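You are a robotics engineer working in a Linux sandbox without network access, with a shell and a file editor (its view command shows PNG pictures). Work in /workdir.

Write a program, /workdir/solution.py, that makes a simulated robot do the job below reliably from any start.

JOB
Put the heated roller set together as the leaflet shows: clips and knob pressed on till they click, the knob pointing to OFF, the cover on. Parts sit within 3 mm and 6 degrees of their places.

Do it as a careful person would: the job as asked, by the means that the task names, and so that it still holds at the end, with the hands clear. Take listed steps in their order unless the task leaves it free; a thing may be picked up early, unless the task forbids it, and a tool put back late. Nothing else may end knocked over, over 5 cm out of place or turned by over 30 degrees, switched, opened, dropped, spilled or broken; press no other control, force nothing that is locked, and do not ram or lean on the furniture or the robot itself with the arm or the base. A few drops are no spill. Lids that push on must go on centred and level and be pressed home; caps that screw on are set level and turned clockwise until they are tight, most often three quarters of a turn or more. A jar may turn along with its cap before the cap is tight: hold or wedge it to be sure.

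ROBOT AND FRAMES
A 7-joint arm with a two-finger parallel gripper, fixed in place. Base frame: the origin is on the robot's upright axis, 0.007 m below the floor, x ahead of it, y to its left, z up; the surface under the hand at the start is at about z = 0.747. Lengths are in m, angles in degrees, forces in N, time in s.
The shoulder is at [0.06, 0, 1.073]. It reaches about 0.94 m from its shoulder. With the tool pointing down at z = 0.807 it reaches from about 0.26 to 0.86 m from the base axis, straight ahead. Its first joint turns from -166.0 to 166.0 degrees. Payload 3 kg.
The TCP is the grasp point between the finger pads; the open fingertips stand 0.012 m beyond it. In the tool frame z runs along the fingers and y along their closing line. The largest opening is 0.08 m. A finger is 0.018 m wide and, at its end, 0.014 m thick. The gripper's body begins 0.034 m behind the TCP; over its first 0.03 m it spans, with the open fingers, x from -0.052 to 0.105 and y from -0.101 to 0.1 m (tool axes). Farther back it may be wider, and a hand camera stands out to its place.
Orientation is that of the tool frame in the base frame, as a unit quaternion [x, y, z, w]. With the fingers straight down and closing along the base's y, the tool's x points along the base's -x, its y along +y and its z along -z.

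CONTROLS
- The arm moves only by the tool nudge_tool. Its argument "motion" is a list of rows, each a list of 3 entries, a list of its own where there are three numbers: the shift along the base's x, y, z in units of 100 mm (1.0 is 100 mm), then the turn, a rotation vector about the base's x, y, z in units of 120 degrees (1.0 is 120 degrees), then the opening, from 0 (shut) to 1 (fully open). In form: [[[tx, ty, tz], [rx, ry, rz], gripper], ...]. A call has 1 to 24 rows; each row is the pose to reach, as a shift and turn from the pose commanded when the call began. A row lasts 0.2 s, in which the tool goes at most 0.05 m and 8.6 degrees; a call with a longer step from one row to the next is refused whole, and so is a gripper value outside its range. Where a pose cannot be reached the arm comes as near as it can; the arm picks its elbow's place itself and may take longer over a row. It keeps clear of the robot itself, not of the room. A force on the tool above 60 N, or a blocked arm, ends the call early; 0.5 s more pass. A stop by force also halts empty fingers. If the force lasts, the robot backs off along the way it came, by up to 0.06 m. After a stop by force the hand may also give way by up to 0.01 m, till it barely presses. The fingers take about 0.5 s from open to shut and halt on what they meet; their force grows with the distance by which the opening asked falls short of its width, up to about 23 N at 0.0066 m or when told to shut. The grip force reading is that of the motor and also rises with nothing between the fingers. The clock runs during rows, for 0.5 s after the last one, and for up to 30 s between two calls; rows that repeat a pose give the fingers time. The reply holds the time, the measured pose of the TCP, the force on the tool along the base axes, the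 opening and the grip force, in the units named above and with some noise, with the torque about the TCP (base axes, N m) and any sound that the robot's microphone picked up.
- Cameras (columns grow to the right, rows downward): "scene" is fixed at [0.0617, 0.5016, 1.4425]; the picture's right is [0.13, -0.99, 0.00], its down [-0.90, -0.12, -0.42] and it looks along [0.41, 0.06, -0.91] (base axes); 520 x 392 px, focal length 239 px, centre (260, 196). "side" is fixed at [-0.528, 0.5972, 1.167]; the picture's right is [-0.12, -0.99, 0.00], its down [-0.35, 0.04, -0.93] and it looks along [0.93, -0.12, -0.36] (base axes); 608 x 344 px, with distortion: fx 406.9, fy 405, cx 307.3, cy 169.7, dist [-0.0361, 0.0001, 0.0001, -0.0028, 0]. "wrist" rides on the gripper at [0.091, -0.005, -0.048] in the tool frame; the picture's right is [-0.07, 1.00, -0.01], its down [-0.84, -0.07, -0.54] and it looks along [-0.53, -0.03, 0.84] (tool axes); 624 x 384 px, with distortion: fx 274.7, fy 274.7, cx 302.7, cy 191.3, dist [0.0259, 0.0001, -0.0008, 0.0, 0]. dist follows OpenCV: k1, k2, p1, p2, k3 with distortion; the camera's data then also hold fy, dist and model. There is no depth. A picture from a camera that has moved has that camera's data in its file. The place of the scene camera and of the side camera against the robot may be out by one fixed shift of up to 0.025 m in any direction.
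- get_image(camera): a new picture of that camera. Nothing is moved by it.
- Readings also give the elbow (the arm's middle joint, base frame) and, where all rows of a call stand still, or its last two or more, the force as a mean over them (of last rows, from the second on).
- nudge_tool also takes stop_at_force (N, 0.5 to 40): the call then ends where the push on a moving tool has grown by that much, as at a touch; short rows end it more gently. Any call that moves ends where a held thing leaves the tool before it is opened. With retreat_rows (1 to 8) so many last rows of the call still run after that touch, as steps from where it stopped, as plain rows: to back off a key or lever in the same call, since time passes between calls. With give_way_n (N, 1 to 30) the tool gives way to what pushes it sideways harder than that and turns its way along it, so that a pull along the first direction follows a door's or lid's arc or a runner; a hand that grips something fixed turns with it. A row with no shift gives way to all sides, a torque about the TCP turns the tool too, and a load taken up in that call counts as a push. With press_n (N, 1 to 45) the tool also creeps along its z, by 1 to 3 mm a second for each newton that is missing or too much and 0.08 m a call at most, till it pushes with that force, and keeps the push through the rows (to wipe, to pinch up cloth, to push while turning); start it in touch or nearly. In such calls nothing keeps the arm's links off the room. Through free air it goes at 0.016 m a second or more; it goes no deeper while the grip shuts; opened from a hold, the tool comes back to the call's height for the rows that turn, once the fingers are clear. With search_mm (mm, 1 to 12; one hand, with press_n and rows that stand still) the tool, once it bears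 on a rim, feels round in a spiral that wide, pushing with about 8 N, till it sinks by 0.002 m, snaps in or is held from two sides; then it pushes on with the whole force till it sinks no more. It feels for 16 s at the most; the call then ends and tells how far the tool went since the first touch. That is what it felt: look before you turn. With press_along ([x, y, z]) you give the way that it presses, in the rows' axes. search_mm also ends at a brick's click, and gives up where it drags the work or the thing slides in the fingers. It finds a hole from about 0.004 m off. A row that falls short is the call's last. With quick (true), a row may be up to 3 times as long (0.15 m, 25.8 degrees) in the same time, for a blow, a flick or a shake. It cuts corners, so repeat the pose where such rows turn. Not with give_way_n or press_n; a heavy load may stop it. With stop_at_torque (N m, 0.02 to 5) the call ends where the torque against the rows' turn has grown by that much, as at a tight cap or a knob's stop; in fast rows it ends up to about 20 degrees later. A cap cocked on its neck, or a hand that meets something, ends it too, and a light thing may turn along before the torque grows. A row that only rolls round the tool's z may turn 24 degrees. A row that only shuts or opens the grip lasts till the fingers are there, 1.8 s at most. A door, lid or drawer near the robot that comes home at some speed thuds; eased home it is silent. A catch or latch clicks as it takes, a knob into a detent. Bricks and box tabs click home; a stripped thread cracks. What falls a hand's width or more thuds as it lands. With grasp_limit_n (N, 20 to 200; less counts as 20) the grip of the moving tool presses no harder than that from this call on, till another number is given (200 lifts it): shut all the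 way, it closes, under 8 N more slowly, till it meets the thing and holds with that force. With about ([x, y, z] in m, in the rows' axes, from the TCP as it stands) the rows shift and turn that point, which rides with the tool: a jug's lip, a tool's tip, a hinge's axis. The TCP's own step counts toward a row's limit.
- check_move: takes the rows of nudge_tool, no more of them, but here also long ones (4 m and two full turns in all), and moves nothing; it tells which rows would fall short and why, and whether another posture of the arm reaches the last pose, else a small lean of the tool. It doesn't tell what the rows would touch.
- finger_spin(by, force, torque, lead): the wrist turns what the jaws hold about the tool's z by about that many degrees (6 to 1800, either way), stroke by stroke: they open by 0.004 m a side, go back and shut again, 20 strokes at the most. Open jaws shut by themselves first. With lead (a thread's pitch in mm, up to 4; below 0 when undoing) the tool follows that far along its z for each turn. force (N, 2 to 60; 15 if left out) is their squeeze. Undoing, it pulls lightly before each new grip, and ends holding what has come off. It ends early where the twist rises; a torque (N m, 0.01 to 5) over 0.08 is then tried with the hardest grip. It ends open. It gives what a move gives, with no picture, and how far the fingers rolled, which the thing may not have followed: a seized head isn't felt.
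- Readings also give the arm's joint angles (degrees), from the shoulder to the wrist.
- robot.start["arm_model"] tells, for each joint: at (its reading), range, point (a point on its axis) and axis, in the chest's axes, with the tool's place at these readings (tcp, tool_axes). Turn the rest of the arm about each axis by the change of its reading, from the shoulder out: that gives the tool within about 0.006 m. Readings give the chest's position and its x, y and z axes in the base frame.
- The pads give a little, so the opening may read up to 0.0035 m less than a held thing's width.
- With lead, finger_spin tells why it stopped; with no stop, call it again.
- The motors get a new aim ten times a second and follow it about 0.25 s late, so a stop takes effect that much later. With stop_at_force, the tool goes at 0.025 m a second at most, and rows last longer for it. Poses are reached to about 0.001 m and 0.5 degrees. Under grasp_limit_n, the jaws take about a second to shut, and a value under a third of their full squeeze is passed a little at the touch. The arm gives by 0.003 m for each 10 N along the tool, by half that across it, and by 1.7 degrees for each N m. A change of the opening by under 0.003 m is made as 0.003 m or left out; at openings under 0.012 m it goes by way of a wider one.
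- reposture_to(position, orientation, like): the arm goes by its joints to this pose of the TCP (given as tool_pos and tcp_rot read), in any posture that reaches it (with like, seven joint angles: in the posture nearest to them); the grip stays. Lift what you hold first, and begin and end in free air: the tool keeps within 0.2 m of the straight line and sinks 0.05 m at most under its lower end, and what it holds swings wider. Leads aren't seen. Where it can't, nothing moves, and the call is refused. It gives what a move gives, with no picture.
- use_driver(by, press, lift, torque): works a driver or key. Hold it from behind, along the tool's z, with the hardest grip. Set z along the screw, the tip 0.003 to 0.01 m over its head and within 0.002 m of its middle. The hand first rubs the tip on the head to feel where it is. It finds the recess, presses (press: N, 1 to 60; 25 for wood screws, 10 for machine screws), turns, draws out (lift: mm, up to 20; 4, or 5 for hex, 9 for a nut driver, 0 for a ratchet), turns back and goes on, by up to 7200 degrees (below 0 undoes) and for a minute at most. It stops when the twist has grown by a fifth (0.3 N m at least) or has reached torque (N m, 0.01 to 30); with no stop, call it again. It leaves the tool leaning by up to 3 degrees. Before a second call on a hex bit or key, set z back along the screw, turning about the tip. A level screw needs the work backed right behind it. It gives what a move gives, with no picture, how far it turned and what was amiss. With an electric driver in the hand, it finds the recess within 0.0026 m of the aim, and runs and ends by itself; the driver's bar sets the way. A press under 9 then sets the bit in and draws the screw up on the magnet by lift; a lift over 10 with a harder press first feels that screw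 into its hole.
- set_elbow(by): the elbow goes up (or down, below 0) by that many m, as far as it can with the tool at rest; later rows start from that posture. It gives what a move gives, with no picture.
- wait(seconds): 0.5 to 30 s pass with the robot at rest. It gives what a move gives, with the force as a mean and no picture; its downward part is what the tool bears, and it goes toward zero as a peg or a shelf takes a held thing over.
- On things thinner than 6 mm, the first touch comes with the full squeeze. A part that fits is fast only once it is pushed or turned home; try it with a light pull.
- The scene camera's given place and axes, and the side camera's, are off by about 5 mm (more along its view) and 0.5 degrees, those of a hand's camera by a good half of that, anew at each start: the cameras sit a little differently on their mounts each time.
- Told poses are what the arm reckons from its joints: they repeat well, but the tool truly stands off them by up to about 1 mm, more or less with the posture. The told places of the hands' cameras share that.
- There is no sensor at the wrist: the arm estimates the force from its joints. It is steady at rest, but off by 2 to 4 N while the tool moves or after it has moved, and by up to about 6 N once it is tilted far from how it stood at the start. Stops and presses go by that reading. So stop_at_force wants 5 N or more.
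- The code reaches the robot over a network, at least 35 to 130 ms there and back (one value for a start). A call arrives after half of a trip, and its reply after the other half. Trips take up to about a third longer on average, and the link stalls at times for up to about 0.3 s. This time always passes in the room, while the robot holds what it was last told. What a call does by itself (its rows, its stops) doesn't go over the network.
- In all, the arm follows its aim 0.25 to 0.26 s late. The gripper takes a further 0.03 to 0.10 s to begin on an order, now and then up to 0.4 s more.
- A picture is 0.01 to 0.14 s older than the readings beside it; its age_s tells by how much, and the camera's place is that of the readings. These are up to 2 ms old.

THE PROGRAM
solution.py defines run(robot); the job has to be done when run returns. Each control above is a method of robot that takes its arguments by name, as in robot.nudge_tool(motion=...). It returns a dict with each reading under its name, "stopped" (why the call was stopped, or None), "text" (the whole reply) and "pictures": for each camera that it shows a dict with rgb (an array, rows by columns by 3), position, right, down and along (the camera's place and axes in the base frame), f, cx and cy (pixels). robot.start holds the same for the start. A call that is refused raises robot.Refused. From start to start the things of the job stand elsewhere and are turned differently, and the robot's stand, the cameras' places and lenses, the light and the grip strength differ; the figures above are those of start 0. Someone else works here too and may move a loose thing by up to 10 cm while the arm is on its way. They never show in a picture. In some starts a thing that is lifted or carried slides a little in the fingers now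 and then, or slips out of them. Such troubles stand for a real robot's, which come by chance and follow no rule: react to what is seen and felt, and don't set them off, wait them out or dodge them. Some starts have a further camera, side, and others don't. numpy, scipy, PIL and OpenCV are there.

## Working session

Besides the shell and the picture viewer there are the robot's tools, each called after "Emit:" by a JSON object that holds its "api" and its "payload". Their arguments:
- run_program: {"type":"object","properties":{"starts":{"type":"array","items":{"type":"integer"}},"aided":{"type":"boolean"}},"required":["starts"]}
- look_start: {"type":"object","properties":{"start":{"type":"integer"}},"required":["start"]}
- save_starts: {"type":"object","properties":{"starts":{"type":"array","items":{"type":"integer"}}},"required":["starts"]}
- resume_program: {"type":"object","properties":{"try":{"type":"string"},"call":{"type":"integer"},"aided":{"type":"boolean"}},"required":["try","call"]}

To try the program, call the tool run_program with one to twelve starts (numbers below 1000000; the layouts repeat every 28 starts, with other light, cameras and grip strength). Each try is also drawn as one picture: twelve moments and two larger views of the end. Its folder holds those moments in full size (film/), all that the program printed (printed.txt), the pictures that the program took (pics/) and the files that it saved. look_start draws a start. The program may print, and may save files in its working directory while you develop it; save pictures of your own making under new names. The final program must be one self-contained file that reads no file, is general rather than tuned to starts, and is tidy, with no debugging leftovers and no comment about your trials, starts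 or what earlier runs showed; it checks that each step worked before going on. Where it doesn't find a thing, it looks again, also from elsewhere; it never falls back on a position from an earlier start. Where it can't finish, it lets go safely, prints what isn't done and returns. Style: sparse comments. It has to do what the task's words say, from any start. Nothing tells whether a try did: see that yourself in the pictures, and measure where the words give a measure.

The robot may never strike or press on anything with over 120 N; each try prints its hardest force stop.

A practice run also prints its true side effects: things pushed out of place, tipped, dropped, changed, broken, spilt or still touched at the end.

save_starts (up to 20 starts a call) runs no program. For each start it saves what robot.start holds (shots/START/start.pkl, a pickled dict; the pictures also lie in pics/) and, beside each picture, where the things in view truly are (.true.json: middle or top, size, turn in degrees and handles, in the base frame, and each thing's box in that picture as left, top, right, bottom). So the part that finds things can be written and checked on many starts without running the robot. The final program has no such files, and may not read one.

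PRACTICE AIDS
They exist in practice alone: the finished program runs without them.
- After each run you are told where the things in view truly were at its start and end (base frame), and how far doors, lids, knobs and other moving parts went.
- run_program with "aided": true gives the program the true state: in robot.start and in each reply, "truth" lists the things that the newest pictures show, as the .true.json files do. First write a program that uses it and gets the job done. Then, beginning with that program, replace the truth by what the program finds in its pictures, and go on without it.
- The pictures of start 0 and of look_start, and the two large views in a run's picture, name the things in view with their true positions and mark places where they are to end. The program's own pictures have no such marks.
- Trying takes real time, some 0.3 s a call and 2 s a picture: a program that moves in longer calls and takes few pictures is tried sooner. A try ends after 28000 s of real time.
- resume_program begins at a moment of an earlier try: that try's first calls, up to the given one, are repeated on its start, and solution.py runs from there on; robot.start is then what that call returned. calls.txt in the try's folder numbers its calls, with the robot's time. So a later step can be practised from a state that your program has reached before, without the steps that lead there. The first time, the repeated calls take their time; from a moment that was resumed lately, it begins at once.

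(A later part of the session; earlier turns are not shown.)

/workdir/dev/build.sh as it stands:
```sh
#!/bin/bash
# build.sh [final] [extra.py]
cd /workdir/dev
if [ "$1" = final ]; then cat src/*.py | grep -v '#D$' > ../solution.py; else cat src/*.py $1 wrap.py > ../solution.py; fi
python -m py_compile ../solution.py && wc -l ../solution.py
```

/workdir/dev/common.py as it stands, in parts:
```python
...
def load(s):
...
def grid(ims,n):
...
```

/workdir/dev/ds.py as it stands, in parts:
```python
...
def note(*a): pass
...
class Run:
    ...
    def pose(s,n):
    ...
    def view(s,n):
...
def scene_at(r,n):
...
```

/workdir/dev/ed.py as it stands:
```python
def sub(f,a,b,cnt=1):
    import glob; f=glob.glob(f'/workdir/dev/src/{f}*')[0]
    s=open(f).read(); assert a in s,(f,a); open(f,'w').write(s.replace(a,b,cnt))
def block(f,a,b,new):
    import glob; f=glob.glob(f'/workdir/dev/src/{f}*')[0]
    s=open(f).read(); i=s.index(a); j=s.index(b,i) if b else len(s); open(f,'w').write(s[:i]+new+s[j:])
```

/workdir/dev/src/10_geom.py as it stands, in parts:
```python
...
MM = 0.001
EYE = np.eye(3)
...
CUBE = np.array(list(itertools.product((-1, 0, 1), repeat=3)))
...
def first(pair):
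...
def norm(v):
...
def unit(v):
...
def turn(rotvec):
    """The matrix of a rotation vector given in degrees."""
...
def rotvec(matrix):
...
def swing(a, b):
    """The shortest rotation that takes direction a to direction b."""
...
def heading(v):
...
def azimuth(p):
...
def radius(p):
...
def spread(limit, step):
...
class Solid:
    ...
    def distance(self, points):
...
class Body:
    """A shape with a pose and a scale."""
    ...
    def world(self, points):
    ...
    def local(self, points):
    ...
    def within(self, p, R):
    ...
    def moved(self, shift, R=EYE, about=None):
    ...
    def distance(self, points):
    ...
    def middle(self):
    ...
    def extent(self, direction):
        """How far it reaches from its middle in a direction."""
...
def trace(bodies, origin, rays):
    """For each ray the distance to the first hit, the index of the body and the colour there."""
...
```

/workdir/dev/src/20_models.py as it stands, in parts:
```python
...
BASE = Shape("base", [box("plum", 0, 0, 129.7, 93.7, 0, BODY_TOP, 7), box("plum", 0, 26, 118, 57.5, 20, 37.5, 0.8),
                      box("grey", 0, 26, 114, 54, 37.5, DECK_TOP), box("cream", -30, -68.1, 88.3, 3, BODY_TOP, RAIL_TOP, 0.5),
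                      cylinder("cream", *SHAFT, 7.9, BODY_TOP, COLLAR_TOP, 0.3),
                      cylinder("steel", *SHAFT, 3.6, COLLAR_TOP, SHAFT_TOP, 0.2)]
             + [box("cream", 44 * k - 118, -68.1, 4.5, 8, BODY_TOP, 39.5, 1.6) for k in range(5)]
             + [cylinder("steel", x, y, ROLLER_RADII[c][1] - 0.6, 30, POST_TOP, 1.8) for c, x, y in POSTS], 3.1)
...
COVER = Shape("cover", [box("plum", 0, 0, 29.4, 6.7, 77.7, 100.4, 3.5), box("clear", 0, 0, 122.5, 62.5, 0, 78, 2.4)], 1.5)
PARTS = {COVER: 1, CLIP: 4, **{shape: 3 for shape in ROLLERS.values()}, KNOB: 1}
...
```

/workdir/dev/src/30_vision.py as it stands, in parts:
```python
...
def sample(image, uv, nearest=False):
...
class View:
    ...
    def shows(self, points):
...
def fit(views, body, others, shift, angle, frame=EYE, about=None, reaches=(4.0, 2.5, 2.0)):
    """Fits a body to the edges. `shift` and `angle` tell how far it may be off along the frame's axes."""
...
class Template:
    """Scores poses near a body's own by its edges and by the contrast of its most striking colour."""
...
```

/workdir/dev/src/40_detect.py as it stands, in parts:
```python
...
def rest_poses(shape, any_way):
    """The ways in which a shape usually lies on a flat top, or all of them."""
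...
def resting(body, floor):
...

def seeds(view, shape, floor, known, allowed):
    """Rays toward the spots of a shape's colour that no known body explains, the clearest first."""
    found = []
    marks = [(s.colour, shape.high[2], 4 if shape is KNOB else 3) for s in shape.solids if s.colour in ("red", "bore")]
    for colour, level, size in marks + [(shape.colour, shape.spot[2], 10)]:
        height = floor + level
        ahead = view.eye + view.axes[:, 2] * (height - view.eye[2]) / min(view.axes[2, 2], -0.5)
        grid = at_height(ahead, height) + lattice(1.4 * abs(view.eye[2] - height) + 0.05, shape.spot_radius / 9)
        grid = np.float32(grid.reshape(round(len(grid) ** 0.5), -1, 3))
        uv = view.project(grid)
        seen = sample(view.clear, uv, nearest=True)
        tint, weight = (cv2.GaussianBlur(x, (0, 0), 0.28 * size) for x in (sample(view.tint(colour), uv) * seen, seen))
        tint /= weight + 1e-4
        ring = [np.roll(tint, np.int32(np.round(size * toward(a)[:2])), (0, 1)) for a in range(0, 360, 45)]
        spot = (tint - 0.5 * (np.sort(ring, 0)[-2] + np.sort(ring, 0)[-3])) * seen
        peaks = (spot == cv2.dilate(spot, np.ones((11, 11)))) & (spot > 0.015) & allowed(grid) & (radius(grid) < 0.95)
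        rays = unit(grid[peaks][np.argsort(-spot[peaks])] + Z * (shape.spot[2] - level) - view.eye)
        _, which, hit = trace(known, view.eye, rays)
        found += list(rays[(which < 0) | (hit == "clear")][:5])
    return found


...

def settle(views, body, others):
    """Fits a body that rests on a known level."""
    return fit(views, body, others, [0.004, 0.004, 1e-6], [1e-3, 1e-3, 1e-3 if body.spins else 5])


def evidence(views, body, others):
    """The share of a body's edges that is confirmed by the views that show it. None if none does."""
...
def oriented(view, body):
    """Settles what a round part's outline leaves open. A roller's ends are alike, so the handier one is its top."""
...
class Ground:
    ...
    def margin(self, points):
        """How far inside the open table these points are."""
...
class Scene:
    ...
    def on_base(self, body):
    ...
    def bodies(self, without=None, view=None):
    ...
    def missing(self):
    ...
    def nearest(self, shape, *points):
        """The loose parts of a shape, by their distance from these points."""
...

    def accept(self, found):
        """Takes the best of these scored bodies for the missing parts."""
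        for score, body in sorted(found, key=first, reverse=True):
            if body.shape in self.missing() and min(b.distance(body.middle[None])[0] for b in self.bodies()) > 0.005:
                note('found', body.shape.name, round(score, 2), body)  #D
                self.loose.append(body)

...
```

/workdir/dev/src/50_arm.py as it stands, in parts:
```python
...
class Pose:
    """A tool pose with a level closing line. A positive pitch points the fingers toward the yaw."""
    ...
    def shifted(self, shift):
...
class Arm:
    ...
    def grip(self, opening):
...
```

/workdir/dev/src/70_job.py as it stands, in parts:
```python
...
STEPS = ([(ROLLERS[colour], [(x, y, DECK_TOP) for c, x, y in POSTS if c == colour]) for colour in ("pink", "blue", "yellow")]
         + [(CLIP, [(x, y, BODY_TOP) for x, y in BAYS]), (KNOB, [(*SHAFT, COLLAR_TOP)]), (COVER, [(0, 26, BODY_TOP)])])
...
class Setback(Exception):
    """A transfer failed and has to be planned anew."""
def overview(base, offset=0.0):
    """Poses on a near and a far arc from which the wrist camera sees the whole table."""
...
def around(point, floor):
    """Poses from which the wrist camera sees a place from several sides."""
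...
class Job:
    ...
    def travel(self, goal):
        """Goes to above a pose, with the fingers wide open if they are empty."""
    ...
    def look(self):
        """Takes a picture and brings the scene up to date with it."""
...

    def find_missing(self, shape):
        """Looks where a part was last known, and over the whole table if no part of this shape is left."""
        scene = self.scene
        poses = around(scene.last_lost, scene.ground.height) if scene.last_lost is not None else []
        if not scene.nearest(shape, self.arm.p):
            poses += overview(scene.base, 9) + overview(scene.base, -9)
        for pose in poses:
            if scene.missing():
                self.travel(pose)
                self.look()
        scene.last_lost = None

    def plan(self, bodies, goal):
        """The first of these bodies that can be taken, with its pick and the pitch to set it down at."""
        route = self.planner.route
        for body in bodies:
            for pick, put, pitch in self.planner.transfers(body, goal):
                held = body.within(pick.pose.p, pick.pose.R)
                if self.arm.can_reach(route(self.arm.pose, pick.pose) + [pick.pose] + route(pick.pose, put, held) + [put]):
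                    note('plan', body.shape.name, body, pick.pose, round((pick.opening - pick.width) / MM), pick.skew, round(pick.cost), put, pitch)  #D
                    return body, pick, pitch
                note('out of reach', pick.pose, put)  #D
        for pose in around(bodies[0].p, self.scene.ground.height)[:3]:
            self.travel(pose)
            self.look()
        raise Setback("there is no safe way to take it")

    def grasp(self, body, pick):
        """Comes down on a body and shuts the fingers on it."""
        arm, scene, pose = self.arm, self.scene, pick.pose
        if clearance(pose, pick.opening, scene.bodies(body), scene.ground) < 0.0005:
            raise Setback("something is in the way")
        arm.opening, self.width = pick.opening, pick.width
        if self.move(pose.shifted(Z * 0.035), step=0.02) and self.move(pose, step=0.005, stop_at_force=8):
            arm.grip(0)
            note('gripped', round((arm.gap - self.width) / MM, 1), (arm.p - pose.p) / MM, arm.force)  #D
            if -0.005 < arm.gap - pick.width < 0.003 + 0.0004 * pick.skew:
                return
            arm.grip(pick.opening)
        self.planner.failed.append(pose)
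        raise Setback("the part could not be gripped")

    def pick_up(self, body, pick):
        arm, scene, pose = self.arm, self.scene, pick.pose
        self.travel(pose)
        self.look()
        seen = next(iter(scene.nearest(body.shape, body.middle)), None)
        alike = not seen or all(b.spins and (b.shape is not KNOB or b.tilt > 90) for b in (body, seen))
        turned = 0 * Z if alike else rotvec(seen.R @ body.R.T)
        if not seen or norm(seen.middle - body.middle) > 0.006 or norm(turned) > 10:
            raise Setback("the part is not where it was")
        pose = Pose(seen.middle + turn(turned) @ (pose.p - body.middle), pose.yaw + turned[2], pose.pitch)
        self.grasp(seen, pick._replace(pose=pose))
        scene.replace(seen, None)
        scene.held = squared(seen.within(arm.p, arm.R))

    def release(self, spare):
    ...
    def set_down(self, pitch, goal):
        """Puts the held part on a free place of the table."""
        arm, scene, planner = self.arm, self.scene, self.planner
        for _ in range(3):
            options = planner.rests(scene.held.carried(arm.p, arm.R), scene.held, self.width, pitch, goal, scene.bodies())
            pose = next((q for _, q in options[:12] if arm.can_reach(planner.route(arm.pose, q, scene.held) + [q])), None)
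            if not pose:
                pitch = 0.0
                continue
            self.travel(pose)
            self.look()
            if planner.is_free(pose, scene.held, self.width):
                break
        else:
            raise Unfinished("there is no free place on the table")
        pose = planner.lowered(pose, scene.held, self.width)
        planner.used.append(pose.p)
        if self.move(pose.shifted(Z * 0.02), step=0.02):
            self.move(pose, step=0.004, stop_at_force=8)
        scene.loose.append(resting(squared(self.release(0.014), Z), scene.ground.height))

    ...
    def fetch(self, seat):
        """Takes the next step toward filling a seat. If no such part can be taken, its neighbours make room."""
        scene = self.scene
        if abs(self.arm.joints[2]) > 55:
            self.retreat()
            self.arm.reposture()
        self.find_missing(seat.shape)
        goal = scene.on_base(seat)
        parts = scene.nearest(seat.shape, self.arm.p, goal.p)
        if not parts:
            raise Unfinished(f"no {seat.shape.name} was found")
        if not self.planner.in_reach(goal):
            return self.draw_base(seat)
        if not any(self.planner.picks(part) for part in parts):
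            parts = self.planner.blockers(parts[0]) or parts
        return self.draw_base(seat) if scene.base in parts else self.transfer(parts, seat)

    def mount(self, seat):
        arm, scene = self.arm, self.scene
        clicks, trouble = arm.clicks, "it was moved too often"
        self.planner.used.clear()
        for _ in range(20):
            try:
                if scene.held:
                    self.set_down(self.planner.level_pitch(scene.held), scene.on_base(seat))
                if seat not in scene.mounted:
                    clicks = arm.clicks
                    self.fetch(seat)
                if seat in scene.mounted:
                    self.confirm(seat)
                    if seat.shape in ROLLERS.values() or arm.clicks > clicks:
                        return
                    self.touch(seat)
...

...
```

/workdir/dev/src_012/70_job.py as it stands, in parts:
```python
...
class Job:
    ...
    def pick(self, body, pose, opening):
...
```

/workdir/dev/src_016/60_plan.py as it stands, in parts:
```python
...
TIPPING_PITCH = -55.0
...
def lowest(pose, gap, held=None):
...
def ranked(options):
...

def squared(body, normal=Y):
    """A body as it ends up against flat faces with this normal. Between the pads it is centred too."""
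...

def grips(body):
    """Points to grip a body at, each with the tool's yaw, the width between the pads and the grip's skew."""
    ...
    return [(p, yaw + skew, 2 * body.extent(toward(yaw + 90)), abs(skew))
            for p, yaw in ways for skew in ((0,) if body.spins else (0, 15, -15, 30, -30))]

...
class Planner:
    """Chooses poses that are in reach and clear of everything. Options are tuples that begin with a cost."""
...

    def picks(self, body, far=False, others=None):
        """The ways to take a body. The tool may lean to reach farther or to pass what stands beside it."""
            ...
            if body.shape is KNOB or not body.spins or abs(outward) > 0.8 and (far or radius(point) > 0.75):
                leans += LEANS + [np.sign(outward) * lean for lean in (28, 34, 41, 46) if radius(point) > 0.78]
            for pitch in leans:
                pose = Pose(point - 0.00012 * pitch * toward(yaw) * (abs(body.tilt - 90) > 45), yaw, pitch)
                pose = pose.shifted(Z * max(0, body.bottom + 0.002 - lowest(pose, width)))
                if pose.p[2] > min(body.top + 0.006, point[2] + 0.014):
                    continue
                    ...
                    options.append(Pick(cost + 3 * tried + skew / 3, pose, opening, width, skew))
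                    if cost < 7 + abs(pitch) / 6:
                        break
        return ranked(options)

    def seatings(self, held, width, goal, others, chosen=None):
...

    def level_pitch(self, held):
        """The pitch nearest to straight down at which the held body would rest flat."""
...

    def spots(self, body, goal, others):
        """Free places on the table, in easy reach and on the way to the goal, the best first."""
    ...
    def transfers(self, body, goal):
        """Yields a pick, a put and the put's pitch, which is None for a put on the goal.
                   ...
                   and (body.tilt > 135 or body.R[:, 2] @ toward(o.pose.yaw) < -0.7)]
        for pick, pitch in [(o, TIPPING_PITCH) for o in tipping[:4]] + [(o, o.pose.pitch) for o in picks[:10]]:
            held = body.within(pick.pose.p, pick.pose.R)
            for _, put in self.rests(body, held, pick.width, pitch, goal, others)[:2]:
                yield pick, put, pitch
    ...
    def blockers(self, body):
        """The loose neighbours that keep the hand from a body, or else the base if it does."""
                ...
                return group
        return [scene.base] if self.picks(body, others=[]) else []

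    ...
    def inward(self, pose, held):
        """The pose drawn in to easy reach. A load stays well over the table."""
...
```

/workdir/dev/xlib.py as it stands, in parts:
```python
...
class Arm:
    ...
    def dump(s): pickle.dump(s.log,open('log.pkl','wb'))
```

View /workdir/tmp/a.png

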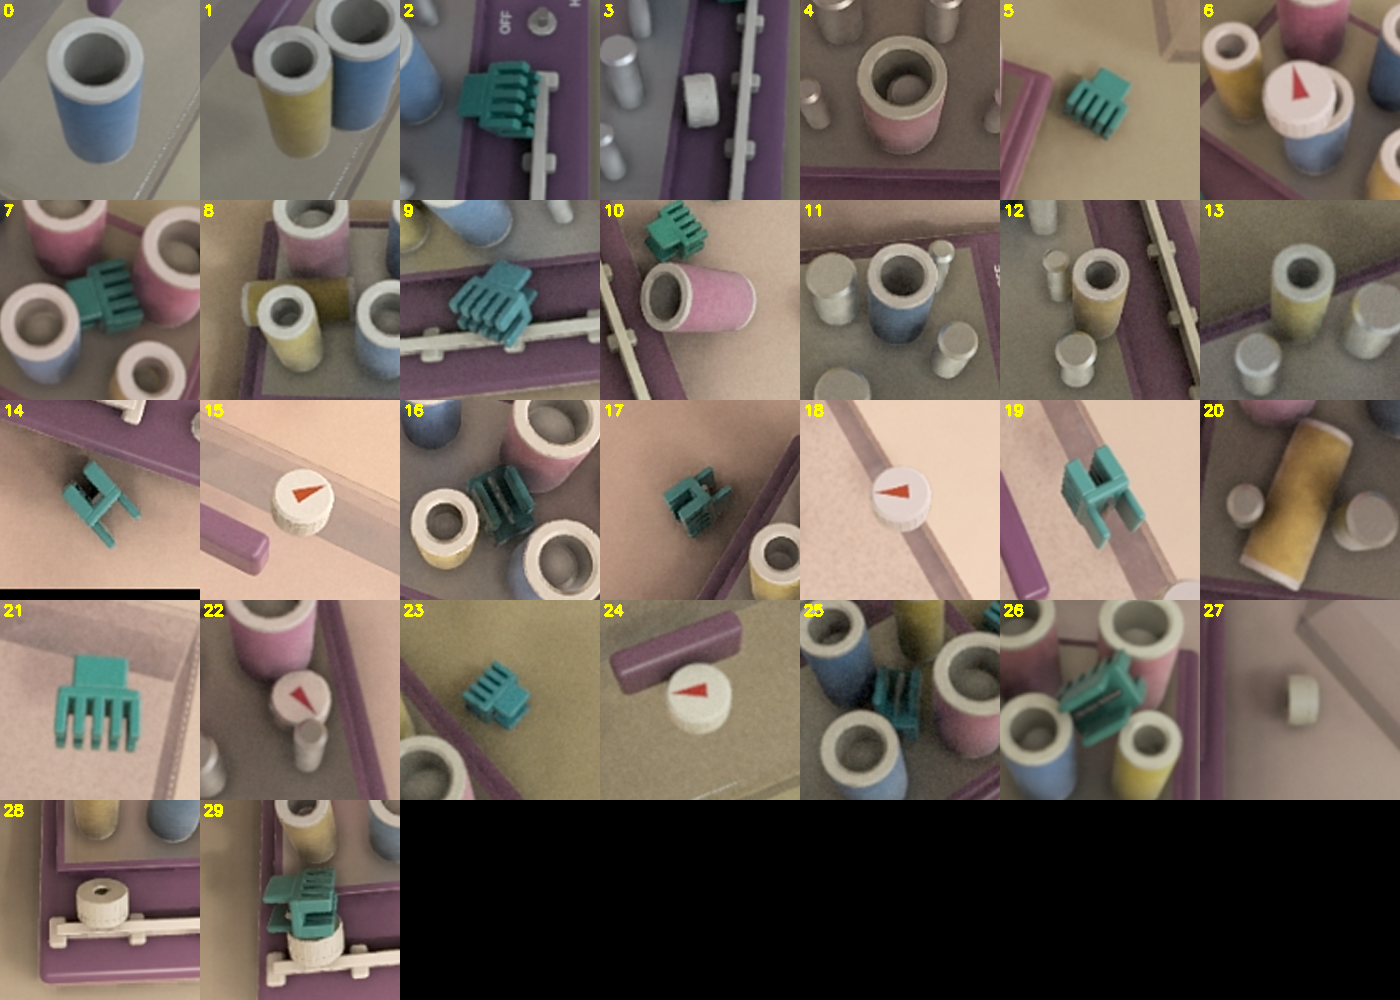

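```bash
cd /workdir/dev; python - <<'E'
from ed import *
sub('40','def seeds(view, shape, floor, known, allowed):','def seeds(view, shape, floor, known, allowed, on_top=False):')
sub('40','''that no known body explains, the clearest first."""''','''that no known body explains or hides, the clearest first."""''')
sub('40','''        _, which, hit = trace(known, view.eye, rays)
        found += list(rays[(which < 0) | (hit == "clear")][:5])
''','''        hit = trace(known, view.eye, rays)[2]
        found += list(rays[np.isin(hit, (colour, shape.colour) if on_top else ("", "clear"), invert=on_top)][:5])
''')
sub('40','''def settle(views''','''def crossings(sights, tolerance):
    """The points where lines of sight from different eyes meet, each after the number of lines near it."""
    points = []
    for (a, u), (b, v) in itertools.combinations(sights, 2):
        s, t = np.linalg.lstsq(np.stack([u, -v], 1), b - a, rcond=None)[0]
        if s > 0.05 and norm(a + s * u - b - t * v) < tolerance:
            point = (a + s * u + b + t * v) / 2
            points.append((sum(max(0, 1 - norm(np.cross(point - eye, ray)) / tolerance) for eye, ray in sights), point))
    return sorted(points, key=first, reverse=True)


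def tumble(views, body, others, turns, shift):
    """The body turned in all these ways and shifted a little to suit the views, the best first."""
    tried = []
    for R in turns:
        turned = body.moved(0 * Z, R)
        scores = np.mean([Template(view, turned, others).scores(CUBE * shift, EYE) for view in views], 0)
        tried.append((scores.max(), turned.moved(CUBE[scores.argmax()] * shift)))
    return sorted(tried, key=first, reverse=True)


def guess_freely(views, shape, point, scale, known):
    """The pose of a shape near a point, tilted in any way, that best explains the views, after its score."""
    body = Body(shape, point - shape.spot * scale, EYE, scale)
    turns = [turn(Z * yaw) @ turn(X * tilt) @ turn(Z * roll) for tilt in range(0, 181, 30)
             for yaw in range(0, 360, 30 if tilt % 180 else 360) for roll in range(0, 180, 180 if shape.is_round else 45)]
    tried = tumble(views, body, known, turns, 0.004)[:3]
    for angle, shift in ((14, 0.003), (6, 0.0015)):
        tried = [tumble(views, b, known, [turn(angle * c) for c in CUBE], shift)[0] for _, b in tried]
    score, body = max(tried, key=first)
    return score, fit(views, body, known, [0.003] * 3, [6, 6, 1e-3 if shape.is_round else 6], body.R)


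def settle(views''')
sub('40','''    def accept(self''','''    def search_above(self, views):
        """Looks for missing parts that lie on or against other things."""
        floor, known, found = self.ground.height, self.bodies(), []
        for shape in self.missing():
            sights = [(view.eye, ray) for view in views
                      for ray in seeds(view, shape, floor + 0.04, known, lambda p: self.ground.margin(p) > 0, on_top=True)]
            points = [p for _, p in crossings(sights, 0.012) if floor < p[2] < floor + 0.13]
            points = [p for k, p in enumerate(points) if all(norm(p - q) > 0.015 for q in points[:k])]
            for point in points[:4]:
                facing = [view for view in views if view.shows(point)]
                score, body = guess_freely(facing, shape, point, self.base.scale, known)
                proof = evidence(facing, body, known) or 0
                note('above', shape.name, point, round(score, 2), round(proof, 2), body)  #D
                if proof > 0.6 and score + proof > 1.7:
                    found.append((score + proof, oriented(facing[0], body)))
        self.accept(found)

    def accept(self''')
E
cat > todd.py <<'E'
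from ds import *
import ds,sys,time
from multiprocessing import Pool
C=pickle.load(open('odd.pkl','rb'))
def setup(k):
    name,P,w,t=C[k]; r=Run(name); sc=scene_at(r,P[-1]); c=np.array(t['centre']); shape=next(s for s in PARTS if w in s.name)
    sc.loose=[b for b in sc.loose if norm(b.middle-c)>.008]; n=sum(b.shape is shape for b in sc.loose)
    sc.missing=lambda:[shape] if sum(b.shape is shape for b in sc.loose)==n else []
    return r,sc,[r.view(p) for p in P],c,shape
def one(k):
    r,sc,V,c,shape=setup(k); N=[]; ds.note=lambda *a:N.append(a); t0=time.time(); sc.search_above(V)
    b=None if sc.missing() else sc.loose[-1]
    print(k,shape.name[:4],C[k][3]['tilt'],'->',b and (round(norm(b.middle-c)/MM),round(b.tilt)),' '.join('(%.0f %.2f %.2f %.0f)'%(norm(a[2]-c)/MM,a[3],a[4],norm(a[5].middle-c)/MM) for a in N if a[0]=='above'),round(time.time()-t0),flush=True)
    return b and (b.p,b.R)
if __name__=='__main__':
    ks=[int(a) for a in sys.argv[1:]] or range(len(C)); res=dict(zip(ks,Pool(2).map(one,ks,1)))
    old=pickle.load(open('oddres.pkl','rb')) if os.path.exists('oddres.pkl') else {}
    pickle.dump({**old,**res},open('oddres.pkl','wb'))
E
timeout 575 python todd.py
```

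```text
1 yell 0 -> (1, 0) (2 1.19 0.79 1) (27 0.61 0.47 27) (164 0.37 0.18 166) (229 1.07 0.00 230) 12
0 blue 0 -> (1, 0) (4 1.52 0.94 1) (153 1.14 0.18 159) (27 0.70 0.18 21) (136 1.09 0.27 142) 18
3 knob 90 -> (1, 93) (9 1.01 0.94 1) (102 0.83 0.55 91) (106 1.62 0.00 111) (131 0.90 0.00 124) 15
4 pink 0 -> None (1 1.56 0.91 1) (111 0.79 0.18 115) (75 1.46 0.00 83) (31 0.97 0.48 31) 29
2 clip 114 -> None (4 0.73 0.87 1) (42 0.53 0.00 43) (86 0.22 0.30 77) (59 0.45 0.37 54) 63
6 knob 0 -> (1, 1) (9 1.47 0.99 1) (136 0.15 0.00 133) (90 1.04 0.45 90) (137 0.93 0.16 147) 22
5 clip 90 -> (1, 88) (8 1.59 0.88 1) (238 1.03 0.00 243) (152 0.56 0.00 152) (200 0.85 0.00 203) 64
8 yell 91 -> None (55 1.35 0.00 49) (22 1.29 0.46 24) (142 0.84 0.00 145) (72 0.95 0.00 70) 29
7 clip 90 -> (127, 81) (6 0.74 0.85 1) (121 1.52 0.80 127) (109 1.35 0.52 117) (88 0.77 0.00 90) 61
10 pink 126 -> None (152 0.82 0.24 152) (32 0.91 0.32 18) (101 0.64 0.24 111) (162 0.92 0.00 165) 28
11 blue 0 -> (0, 0) (13 1.41 0.94 0) (170 1.15 0.00 166) (135 0.72 0.21 138) (291 1.23 0.00 296) 21
9 clip 113 -> (1, 115) (3 0.93 0.94 1) (97 0.47 0.00 93) (103 1.02 0.00 108) (55 0.58 0.00 58) 67
12 yell 0 -> (1, 0) (12 1.47 0.97 1) (98 0.72 0.52 96) (133 0.43 0.25 135) (119 0.46 0.25 116) 25
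13 yell 0 -> (1, 1) (6 1.52 0.92 1) (24 0.94 0.00 33) (112 0.54 0.16 122) (167 0.46 0.12 172) 22
15 knob 0 -> (2, 4) (2 1.31 0.90 2) (62 0.60 0.20 57) (230 1.20 0.00 227) (32 0.65 0.29 31) 11
14 clip 90 -> (1, 91) (7 1.63 0.90 1) (191 0.97 0.00 194) (153 0.58 0.00 154) (234 1.01 0.42 228) 61
16 clip 0 -> (145, 90) (7 0.69 0.82 1) (144 1.63 0.82 145) (120 1.04 0.38 114) (80 0.53 0.32 83) 67
18 knob 0 -> (1, 1) (2 1.23 0.93 1) (199 1.08 0.39 200) (98 0.60 0.26 100) (172 0.76 0.44 171) 14
17 clip 90 -> (1, 91) (8 1.55 0.94 1) (183 0.55 0.51 176) (125 0.54 0.00 121) (248 1.49 0.85 255) 61
19 clip 90 -> (281, 90) (11 1.54 0.96 0) (282 1.65 0.95 281) (153 0.63 0.45 157) 35
20 yell 90 -> (0, 91) (9 1.40 0.87 0) (64 0.99 0.00 60) (107 0.69 0.00 112) (275 1.01 0.47 280) 24
21 clip 90 -> (1, 90) (5 1.70 0.94 1) (236 1.27 0.38 243) 13
22 knob 0 -> (2, 2) (1 1.45 0.92 2) (66 0.69 0.30 68) (57 0.37 0.23 54) (115 0.63 0.52 110) 18
24 knob 0 -> (1, 2) (4 1.38 0.90 1) (33 0.64 0.25 26) (217 1.40 0.65 214) (31 0.68 0.30 31) 11
23 clip 90 -> (2, 91) (6 1.64 0.92 2) (121 0.55 0.00 119) (204 0.59 0.00 201) (143 0.86 0.00 143) 56
25 clip 0 -> (107, 91) (103 1.66 0.82 107) (107 0.61 0.00 115) (46 0.53 0.00 43) (4 0.66 0.73 3) 63
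27 knob 90 -> None (120 0.75 0.46 128) (135 0.48 0.29 134) (229 0.70 0.31 221) (214 1.03 0.00 217) 21
26 clip 54 -> (1, 53) (3 1.02 0.87 1) (125 0.74 0.00 131) (116 0.98 0.00 115) (51 0.83 0.00 47) 70
28 knob 136 -> (2, 137) (9 1.31 0.99 2) (67 0.48 0.00 69) (119 0.45 0.00 122) (43 0.86 0.00 41) 21
```

```bash
cd /workdir/dev; python - <<'E'
from ed import *
sub('40','''        seen = sample(view.clear, uv, nearest=True)
        tint, weight''','''        hit = trace(known, view.eye, unit(grid.reshape(-1, 3) - view.eye))[2].reshape(grid.shape[:2])
        free = ~np.isin(hit, (colour, shape.colour)) if on_top else np.isin(hit, ("", "clear"))
        seen = sample(view.clear, uv, nearest=True) * cv2.erode(np.uint8(free), np.ones((3, 3)))
        tint, weight''')
sub('40','''        rays = unit(grid[peaks][np.argsort(-spot[peaks])] + Z * (shape.spot[2] - level) - view.eye)
        hit = trace(known, view.eye, rays)[2]
        found += list(rays[np.isin(hit, (colour, shape.colour) if on_top else ("", "clear"), invert=on_top)][:5])
''','''        found += list(unit(grid[peaks][np.argsort(-spot[peaks])[:5]] + Z * (shape.spot[2] - level) - view.eye))
''')
sub('40','''for view in views
                      for ray in seeds(view, shape, floor + 0.04, known, lambda p: self.ground.margin(p) > 0, on_top=True)]''','''for view, on_top in itertools.product(views, (False, True))
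                      for ray in seeds(view, shape, floor + 0.04, known, lambda p: self.ground.margin(p) > 0, on_top)]''')
sub('40','''                if proof > 0.6 and score + proof > 1.7:
                    found.append((score + proof, oriented(facing[0], body)))
''','''                if proof > 0.7 and score + proof > 1.35:
                    found.append((score + proof, oriented(facing[0], body)))
                    break
''')
sub('40','for b in self.bodies()) > 0.005','for b in self.bodies(self.base)) > 0.005')
sub('40','''min(b.distance(body.middle[None])[0] for b in self.bodies(self.base)) > 0.005:''','''all(b.distance(body.middle[None]) > 0.005 for b in self.bodies(self.base)):''')
E
timeout 300 python todd.py 4 8 10 27 3 22; timeout 270 python tdet.py 016
```

```text
4 pink 0 -> (1, 0) (1 1.56 0.91 1) 9
8 yell 91 -> None (212 0.77 0.54 215) (325 0.85 0.38 325) (334 0.63 0.14 340) (459 0.65 0.27 449) 13
27 knob 90 -> None (128 0.87 0.49 131) (211 1.05 0.48 222) (286 1.17 0.50 293) (195 0.60 0.21 199) 20
10 pink 126 -> None (31 0.78 0.39 19) (101 0.66 0.24 111) (26 1.04 0.45 9) (39 0.81 0.27 29) 33
3 knob 90 -> (4, 73) (14 0.97 0.71 4) 7
22 knob 0 -> (2, 2) (2 1.45 0.92 2) 8
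016_start31 0 [] [] [2.44, 2.6, 2.31, 2.5, 2.38, 2.33] 32.4
016_start36 0 [] [] [2.5, 2.45, 2.47, 2.31, 2.36, 2.14] 38.0
016_start41 0 [] [] [2.62, 2.46, 2.58, 2.56, 2.39, 2.25] 34.6
016_start45 0 [] [] [2.66, 2.35, 2.61, 2.48, 2.35, 2.23] 38.2
016_start46 0 [] [] [2.47, 2.5, 2.52, 2.47, 2.3, 2.31] 35.1
016_start47 0 [] [] [2.57, 2.57, 2.49, 2.53, 2.4, 2.25] 36.8
016_start49 0 [] [] [2.64, 2.25, 2.46, 2.27, 2.25, 2.26] 31.7
016_start50 0 [] [] [2.58, 2.53, 2.4, 2.44, 2.49, 2.21] 28.7
016_start51 0 [] [] [2.61, 2.22, 2.29, 2.34, 2.35, 2.25] 27.6
016_start53 0 [] [] [2.52, 2.47, 2.55, 2.56, 2.31, 2.15] 30.6
016_start54 0 [] [] [2.51, 2.43, 2.34, 2.25, 2.17, 2.16] 26.2
016_start55 0 [] [] [2.49, 2.59, 2.4, 2.47, 2.23, 2.27] 31.9
```

```bash
cd /workdir/dev; python - <<'E'
from ed import *
block('40','def tumble','def settle','''def tumble(views, body, others, turns, shifts):
    """The body turned in all these ways, each time with the shift that suits the views, the best first."""
    tried = []
    for R in turns:
        turned = body.moved(0 * Z, R)
        scores = np.mean([Template(view, turned, others).scores(shifts, EYE) for view in views], 0)
        tried.append((scores.max(), turned.moved(shifts[scores.argmax()])))
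    return sorted(tried, key=first, reverse=True)


def guess_freely(views, shape, point, scale, known):
    """The pose of a shape near a point, tilted in any way, that best explains the views, after its score."""
    body = Body(shape, point - shape.spot * scale, EYE, scale)
    turns = [turn(Z * yaw) @ turn(X * tilt) @ turn(Z * roll) for tilt in range(0, 181, 30)
             for yaw in range(0, 360, 30 if tilt % 180 else 360) for roll in range(0, 180, 180 if shape.is_round else 45)]
    shifts = np.array(list(itertools.product(spread(0.4, 0.2), repeat=3))) * shape.spot_radius
    tried = tumble(views, body, known, turns, shifts)[:3]
    for angle, shift in ((14, 0.004), (9, 0.003), (5, 0.0015)):
        tried = [tumble(views, b, known, [turn(angle * c) for c in CUBE], shift * CUBE)[0] for _, b in tried]
    score, body = max(tried, key=first)
    return score, fit(views, body, known, [0.003] * 3, [6, 6, 1e-3 if shape.is_round else 6], body.R)


''')
E
timeout 570 python todd.py
```

```text
1 yell 0 -> (1, 0) (2 1.19 0.79 1) 6
0 blue 0 -> (1, 0) (4 1.53 0.94 1) 7
3 knob 90 -> (2, 95) (14 1.03 0.81 2) 7
2 clip 114 -> (1, 115) (4 0.78 0.93 1) 18
4 pink 0 -> (1, 0) (1 1.56 0.91 1) 9
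6 knob 0 -> (1, 1) (5 1.50 0.98 1) 10
5 clip 90 -> (1, 88) (7 1.60 0.89 1) 16
7 clip 90 -> (127, 81) (121 1.57 0.81 127) 14
8 yell 91 -> None (212 0.80 0.58 206) (325 1.35 0.00 328) (334 0.66 0.25 350) (459 0.65 0.22 451) 14
10 pink 126 -> (1, 53) (31 1.57 0.93 1) 10
11 blue 0 -> (1, 0) (13 1.52 0.94 1) 9
12 yell 0 -> (1, 0) (12 1.64 0.97 1) 8
13 yell 0 -> (1, 1) (6 1.53 0.92 1) 9
14 clip 90 -> (1, 91) (7 1.63 0.90 1) 18
15 knob 0 -> (2, 4) (2 1.32 0.90 2) 5
9 clip 113 -> None (3 0.84 0.62 2) (97 0.48 0.00 94) (103 1.10 0.00 107) (55 0.59 0.00 51) 76
16 clip 0 -> (145, 90) (143 1.60 0.82 145) 15
18 knob 0 -> (1, 1) (2 1.22 0.94 1) 6
17 clip 90 -> (5, 157) (8 1.41 0.72 5) 19
19 clip 90 -> (0, 91) (8 1.55 0.96 0) 14
20 yell 90 -> (0, 91) (254 0.67 0.53 254) (377 1.51 0.00 374) (15 1.40 0.87 0) 19
21 clip 90 -> (1, 90) (5 1.70 0.94 1) 13
22 knob 0 -> (2, 1) (2 1.46 0.93 2) 9
24 knob 0 -> (1, 2) (0 1.37 0.90 1) 6
23 clip 90 -> (2, 90) (6 1.58 0.93 2) 20
25 clip 0 -> (107, 91) (106 1.67 0.82 107) 22
26 clip 54 -> (1, 53) (3 0.99 0.86 1) 25
27 knob 90 -> None (128 0.87 0.46 131) (211 1.05 0.48 222) (286 1.19 0.52 294) (195 0.75 0.35 207) 24
28 knob 136 -> None (251 1.05 0.52 263) (189 0.62 0.33 188) (251 1.10 0.52 242) (170 0.60 0.32 177) 22
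29 clip 91 -> (167, 3) (167 1.47 0.85 167) 15
```

```bash
cd /workdir/dev; python - <<'E'
from ed import *
block('40','def crossings','def tumble','''def crossings(sights, tolerance=0.012):
    """The points where rays from different eyes meet, first those on which most eyes agree."""
    points = []
    for (a, rays_a), (b, rays_b) in itertools.combinations(sights, 2):
        for u, v in itertools.product(rays_a, rays_b):
            s, t = np.linalg.lstsq(np.stack([u, -v], 1), b - a, rcond=None)[0]
            if s > 0.05 and norm(a + s * u - b - t * v) < tolerance:
                points.append((a + s * u + b + t * v) / 2)
    points.sort(key=lambda p: sum(min([tolerance] + [norm(np.cross(p - eye, r)) for r in rays]) for eye, rays in sights))
    return [p for k, p in enumerate(points) if all(norm(p - q) > tolerance for q in points[:k])]


''')
sub('40','''    tried = tumble(views, body, known, turns, shifts)[:3]''','''    tried = tumble(views, body, known, turns, shifts)[:8]''')
sub('40','''    score, body = max(tried, key=first)
    return score, fit(views, body, known, [0.003] * 3, [6, 6, 1e-3 if shape.is_round else 6], body.R)
''','''    fits = [(score, fit(views, b, known, [0.003] * 3, [6, 6, 1e-3 if shape.is_round else 6], b.R)) for score, b in tried]
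    return max(((0.2 * score + (evidence(views, b, known) or 0), b) for score, b in fits), key=first)
''')
block('40','    def search_above','    def accept','''    def search_above(self, views):
        """Looks for missing parts that lie on or against other things."""
        floor, known = self.ground.height, self.bodies()
        for shape in set(self.missing()) - {COVER}:
            sights = [(view.eye, [ray for on_top in (False, True) for ray in seeds(
                view, shape, floor + 0.04, known, lambda p: self.ground.margin(p) > 0, on_top)]) for view in views]
            points = [p for p in crossings(sights)
                      if floor < p[2] < floor + 0.13 and any(b.distance(p[None]) < 0.045 for b in known)]
            for point in points[:5]:
                facing = [view for view in views if view.shows(point)]
                if len(facing) > 1 and shape in self.missing():
                    score, body = guess_freely(facing, shape, point, self.base.scale, known)
                    note('above', shape.name, point, round(score, 2), 0, body)  #D
                    if score > 0.88:
                        self.accept([(score, oriented(facing[0], body))])

''')
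E
timeout 575 python todd.py
```

```text
1 yell 0 -> (1, 0) (1 1.03 0.00 1) 11
0 blue 0 -> (1, 0) (2 1.23 0.00 1) 12
3 knob 90 -> (1, 91) (14 1.19 0.00 1) 15
2 clip 114 -> (1, 115) (4 1.09 0.00 1) 33
4 pink 0 -> (1, 0) (1 1.22 0.00 1) 21
6 knob 0 -> (1, 1) (6 1.28 0.00 1) 21
5 clip 90 -> (1, 88) (8 1.21 0.00 1) 29
7 clip 90 -> (1, 91) (6 1.01 0.00 1) 35
9 clip 113 -> (1, 115) (3 1.12 0.00 1) 29
8 yell 91 -> None (42 0.77 0.00 29) (4 1.23 0.00 31) (325 0.27 0.00 328) (122 0.34 0.00 102) (334 0.38 0.00 348) 76
11 blue 0 -> (1, 0) (11 1.25 0.00 1) 19
10 pink 126 -> (1, 53) (152 0.40 0.00 152) (14 1.24 0.00 1) 40
12 yell 0 -> (1, 0) (7 1.31 0.00 1) 19
13 yell 0 -> (1, 1) (6 1.23 0.00 1) 19
15 knob 0 -> (2, 4) (1 1.17 0.00 2) 10
14 clip 90 -> (1, 91) (7 1.23 0.00 1) 35
16 clip 0 -> (1, 1) (7 0.95 0.00 1) 42
17 clip 90 -> (1, 91) (8 1.25 0.00 1) 34
18 knob 0 -> (1, 1) (2 1.19 0.00 1) 11
19 clip 90 -> (0, 91) (8 1.27 0.00 0) 22
20 yell 90 -> (0, 91) (9 1.16 0.00 0) 22
22 knob 0 -> (2, 4) (2 1.22 0.00 2) 18
21 clip 90 -> (1, 90) (5 1.29 0.00 1) 21
24 knob 0 -> (1, 2) (2 1.18 0.00 1) 11
23 clip 90 -> (2, 90) (5 1.26 0.00 2) 33
25 clip 0 -> (107, 91) (107 1.16 0.00 107) 34
26 clip 54 -> (1, 53) (3 1.06 0.00 1) 41
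27 knob 90 -> (1, 88) (128 0.68 0.00 132) (15 0.98 0.00 1) 34
29 clip 91 -> (167, 3) (6 0.85 0.00 6) (167 1.14 0.00 167) 61
28 knob 136 -> None (117 0.09 0.00 124) (65 0.13 0.00 63) (120 0.47 0.00 120) (55 0.10 0.00 37) (27 0.66 0.00 34) 86
```

```bash
cd /workdir/dev; cat > todd2.py <<'E'
from todd import *
res=pickle.load(open('oddres.pkl','rb'))
def two(k):
    r,sc,V,c,shape=setup(k)
    if not res[k]: return
    b=Body(shape,*res[k],sc.base.scale)
    if norm(b.middle-c)>.01: return
    sc.loose.append(b); pl=Planner(sc); P=pl.picks(b); place=dict(STEPS)[shape]
    seat=next(s for s in (Body(shape,np.array(p)*MM*b.scale,EYE,b.scale) for p in place) if all(norm(s.p-m.p)>.003 for m in sc.mounted))
    t=next(pl.transfers(b,sc.on_base(seat)),None) if P else None
    f=lambda o:'c%.0f p%.0f w%.0f o%.0f s%d dz%.0f'%(o.cost,o.pose.pitch,o.width/MM,o.opening/MM,o.skew,(o.pose.p-b.middle)[2]/MM)
    print(k,shape.name[:4],round(b.tilt),len(P),t and (f(t[0]),t[2]),'' if P else [x.shape.name for x in pl.blockers(b)],flush=True)
if __name__=='__main__': Pool(2).map(two,[int(a) for a in sys.argv[1:]] or range(len(C)),1)
E
timeout 500 python todd2.py | sort -n
```

```text
0 blue 0 20 ('c3 p0 w31 o47 s0 dz24', None) 
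1 yell 0 20 ('c3 p0 w25 o41 s0 dz24', None) 
2 clip 115 12 ('c11 p30 w33 o49 s0 dz4', 30) 
3 knob 91 29 ('c21 p30 w27 o43 s0 dz7', -55.0) 
4 pink 0 34 ('c3 p0 w36 o52 s0 dz23', None) 
5 clip 88 1 ('c15 p0 w34 o59 s30 dz3', 0) 
6 knob 1 200 ('c5 p0 w28 o44 s0 dz11', None) 
7 clip 91 0 None ['base']
9 clip 115 20 ('c22 p15 w36 o50 s30 dz-0', 15) 
10 pink 53 33 ('c7 p0 w36 o52 s0 dz8', 0) 
11 blue 0 56 ('c6 p0 w30 o46 s0 dz23', None) 
12 yell 0 58 ('c4 p0 w24 o40 s0 dz23', None) 
13 yell 1 52 ('c5 p0 w26 o42 s0 dz25', None) 
14 clip 91 17 ('c14 p0 w34 o59 s30 dz0', 0) 
15 knob 4 259 ('c6 p0 w28 o44 s0 dz11', None) 
16 clip 1 0 None ['base']
17 clip 91 0 None ['base']
18 knob 1 396 ('c7 p0 w28 o37 s0 dz11', None) 
19 clip 91 139 ('c9 p0 w34 o43 s0 dz0', 0) 
20 yell 91 1 ('c26 p30 w24 o49 s30 dz9', 30) 
21 clip 90 27 ('c20 p30 w31 o40 s0 dz11', -55.0) 
22 knob 4 0 None ['base']
23 clip 90 3 ('c22 p0 w32 o52 s15 dz4', 0) 
24 knob 2 13 ('c7 p0 w26 o42 s0 dz11', 0) 
26 clip 53 0 None ['base']
27 knob 88 0 None ['cover']
```

```bash
cd /workdir/dev; python - <<'E'
from ed import *
sub('60','else (0, 15, -15, 30, -30))]','else (0, 15, -15, 30, -30, 45))]')
sub('40','for shape in set(self.missing()) - {COVER}:','for shape in self.missing():')
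E
cat > tnear.py <<'E'
from ds import *
import sys
from multiprocessing import Pool
def one(name):
    r=Run(name); sc=scene_at(r,r.kept[0][0]); rng=np.random.default_rng(len(r.log)); base=sc.base; out=[]; n=0
    seats=[Body(shape,np.array(p)*MM*base.scale,EYE,base.scale) for shape,places in STEPS for p in places]
    cover=sc.nearest(COVER,base.p)
    while n<12:
        k=rng.integers(0,14); shape=seats[k].shape; P=rest_poses(shape,True); R=turn(Z*rng.uniform(0,360))@P[rng.integers(len(P))]
        b=resting(Body(shape,base.world(rng.uniform(-1,1,3)*[.19,.15,0]),R,base.scale),base.p[2])
        pts=b.middle+CUBE*b.size/2@b.R.T; d=base.distance(pts).min()
        if not 0<d<.02 or cover[0].distance(pts).min()<.05 or sc.ground.margin(b.p)<.02: continue
        n+=1; sc.mounted=seats[:k]; sc.loose=[b]; pl=Planner(sc)
        if not pl.picks(b): out.append('%s t%.0f d%.0f r%.2f %s y%.0f'%(shape.name[:4],b.tilt,d/MM,radius(b.p),np.round(base.local(b.middle)[:2]/MM),heading(b.R[:,2]@base.R)))
    print(name,out,flush=True)
if __name__=='__main__': Pool(2).map(one,[os.path.basename(d) for d in sorted(glob.glob('/workdir/runs/016_*'))],1)
E
timeout 550 python tnear.py
```

```text
016_start36 ['knob t90 d19 r0.80 [-79. 129.] y18', 'yell t90 d0 r0.77 [ 79. 122.] y35']
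016_start31 ['clip t90 d12 r0.83 [-158.  108.] y-179']
016_start41 []
016_start45 []
016_start47 ['clip t90 d9 r0.75 [ 28. 126.] y-58', 'clip t90 d5 r0.73 [ -6. 123.] y46']
016_start46 ['clip t0 d14 r0.65 [-160.   88.] y178']
016_start49 ['clip t180 d6 r0.79 [-147.  105.] y-159']
016_start50 ['clip t90 d3 r0.74 [148. -18.] y-73']
016_start51 ['yell t90 d10 r0.84 [-158.   94.] y-81', 'pink t90 d19 r0.84 [-59. 147.] y99', 'knob t90 d2 r0.78 [148.  10.] y-122', 'yell t90 d6 r0.83 [-129.  130.] y138', 'blue t90 d11 r0.79 [-161.   88.] y56', 'clip t0 d0 r0.80 [-149.   76.] y-11']
016_start53 []
016_start54 ['clip t90 d4 r0.66 [ 20. 121.] y134', 'clip t90 d3 r0.65 [ 71. 116.] y48', 'knob t90 d3 r0.66 [-65. 106.] y-85']
016_start55 ['knob t90 d7 r0.51 [-146.  -72.] y4', 'clip t180 d11 r0.71 [ -1. 118.] y135']
```

```bash
cd /workdir/dev; grep -h ' plan ' ../runs/01[3467]_*/notes.txt | grep -oE ' p-?(2[8]|3[4]|4[0-9])\) [0-9]' | cut -d')' -f1 | sort | uniq -c; python - <<'E'
from ed import *
block('60','def squared','def grips','')
sub('40','''def seeds(''','''def squared(body, normal):
    """A body turned as it ends up against a flat face with this normal."""
    inside = normal @ body.R
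    if body.shape.is_round:
        inside = inside * ([0, 0, 1] if abs(inside[2]) > 0.7 else [1, 1, 0])
    else:
        inside = inside * (np.abs(inside) == np.abs(inside).max())
    return body.moved(0 * Z, swing(body.R @ unit(inside), normal))


def seeds(''')
sub('60','''def grips(''','''def gripped(body, p, R):
    """A body in the frame of the tool whose pads have squared and centred it."""
    held = squared(body.within(p, R), Y)
    return held.moved(-Y * held.middle)


def level_pitch(held):
    """The pitch nearest to straight down at which a held body would rest flat."""
    across = abs(held.R[1, 2]) > 0.7
    x, _, z = held.R[:, 0 if across else 2]
    return 0.0 if across and held.shape.is_round else (np.degrees(np.arctan2(x, z)) + 43) % 90 - 43


def grips(''')
block('60','    def level_pitch','    def spots','')
sub('70','self.planner.level_pitch(','level_pitch(',2)
sub('70','scene.held = squared(seen.within(arm.p, arm.R))','scene.held = gripped(seen, arm.p, arm.R)')
sub('70','''        scene.loose.append(resting(squared(self.release(0.014), Z), scene.ground.height))''','''        scene.loose.append(resting(squared(self.release(0.014), Z), scene.ground.height))''')
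sub('60','''        for pick, pitch in [(o, TIPPING_PITCH) for o in tipping[:4]] + [(o, o.pose.pitch) for o in picks[:10]]:
            held = body.within(pick.pose.p, pick.pose.R)
''','''        for k, pick in enumerate(tipping[:4] + picks[:10]):
            held = gripped(body, pick.pose.p, pick.pose.R)
            pitch = TIPPING_PITCH if k < len(tipping[:4]) else level_pitch(held)
''')
sub('60','[np.sign(outward) * lean for lean in (28, 34, 41, 46) if radius(point) > 0.78]','[lean for lean in (28, 34, 41, 46, -28, -34, -41) if lean * outward > 0 and radius(point) > 0.78]')
sub('70','if -0.005 < arm.gap - pick.width < 0.003 + 0.0004 * pick.skew:','''least = min(pick.width, 2 * gripped(body, arm.p, arm.R).extent(Y))
            if least - 0.005 < arm.gap < pick.width + 0.003 + 0.0004 * pick.skew:''')
sub('60','def picks(self, body, far=False, others=None):','def picks(self, body, far=False, others=None, higher=0.0):')
sub('60','pose = pose.shifted(Z * max(0, body.bottom + 0.002 - lowest(pose, width)))','pose = pose.shifted(Z * max(higher, body.bottom + 0.002 - lowest(pose, width)))')
sub('60','point[2] + 0.014):','point[2] + 0.014 + higher):')
sub('60','''                    if cost < 7 + abs(pitch) / 6:
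                        break
        return ranked(options)''','''                    if cost < 7 + abs(pitch) / 6:
                        break
        wedged = body.tilt > 10 and body.bottom > self.scene.ground.height + 0.01 and higher < 0.012
        return ranked(options) or (self.picks(body, far, others, higher + 0.008) if wedged else [])''')
sub('60','return [scene.base] if self.picks(body, others=[]) else []','return [scene.base] if body.bottom < scene.ground.height + 0.01 and self.picks(body, others=[]) else []')
sub('40','''                    if score > 0.88:
''','''                    if norm(rotvec(squared(body, Z).R @ body.R.T)) < 7:
                        body = squared(body, Z)
                    if score > 0.88:
''')
block('70','    def find_missing','    def plan','''    def look_for_missing(self, poses):
        views = []
        for pose in poses:
            if self.scene.missing():
                self.travel(pose)
                views.append(self.look())
        return views

    def find_missing(self):
        """Looks where a part was last known, then over the whole table, on the base and on the cover."""
        scene = self.scene
        places = [scene.last_lost] * (scene.last_lost is not None) + [b.p for b in scene.bodies() if b.shape in (BASE, COVER)]
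        for place, offset in zip(places, (9, -9, 0)):
            scene.search_above(self.look_for_missing(around(place, scene.ground.height)))
            self.look_for_missing(overview(scene.base, offset))
        scene.last_lost = None

''')
sub('70','''        self.find_missing(seat.shape)
''','''        if scene.last_lost is not None or not scene.nearest(seat.shape, self.arm.p):
            self.find_missing()
''')
E
cat > xdrop2.py <<'E'

_insert = Job.insert
def _ins(self, seat):
    scene, arm = self.scene, self.arm
    if not hasattr(self, 'rng'): self.rng, self.nd = np.random.default_rng(int(scene.base.p[0] * 1e6)), collections.Counter()
    rng = self.rng; kind = seat.shape.name.split()[-1]
    if self.nd[kind] < 1 and rng.random() < {'roller': .1, 'clip': .15, 'knob': .3, 'cover': 1}[kind]:
        self.nd[kind] += 1
        cover = scene.nearest(COVER, arm.p)
        on = cover[0] if cover and radius(cover[0].p) < .7 and rng.random() < .3 else scene.base
        p = on.world(rng.uniform(-1, 1, 3) * (on.shape.high - .01) * [1, 1, 0])
        if kind in ('clip', 'knob') and on is scene.base: p = on.world([rng.uniform(-.12, .12), rng.uniform(-.08, -.03), 0])
        yaw = azimuth(p)
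        if kind == 'cover':
            g = scene.on_base(seat).p; p = g + unit((arm.p - g) * [1, 1, 0]) * rng.uniform(.02, .2); yaw = arm.pose.yaw
        self.travel(self.planner.inward(Pose(p, yaw, arm.pose.pitch), None))
        arm.grip(.08); scene.held, scene.last_lost = None, arm.p
        note('DROPPED', seat.shape.name, *arm.p)
        raise Setback('hook')
    return _insert(self, seat)
Job.insert = _ins
E
./build.sh xdrop2.py; timeout 500 python todd2.py 2 3 9 10 17 20 26 27| sort -n
```

```text
     30  p28
      6  p34
      8  p41
      4  p46
1717 ../solution.py
2 clip 115 12 ('c11 p30 w33 o49 s0 dz4', np.float64(-35.36789116887315)) 
3 knob 91 29 ('c21 p30 w27 o43 s0 dz7', -55.0) 
9 clip 115 20 ('c22 p15 w36 o50 s30 dz-0', np.float64(43.11832664191019)) 
10 pink 53 33 ('c7 p0 w36 o52 s0 dz8', np.float64(36.86250828093466)) 
17 clip 91 4 ('c33 p22 w34 o52 s45 dz0', np.float64(22.87052838660817)) 
20 yell 91 1 ('c26 p30 w24 o49 s30 dz9', np.float64(29.230831442354315)) 
26 clip 53 1 ('c34 p30 w49 o74 s30 dz16', np.float64(-27.311318533272896)) 
27 knob 88 0 None ['cover']
```

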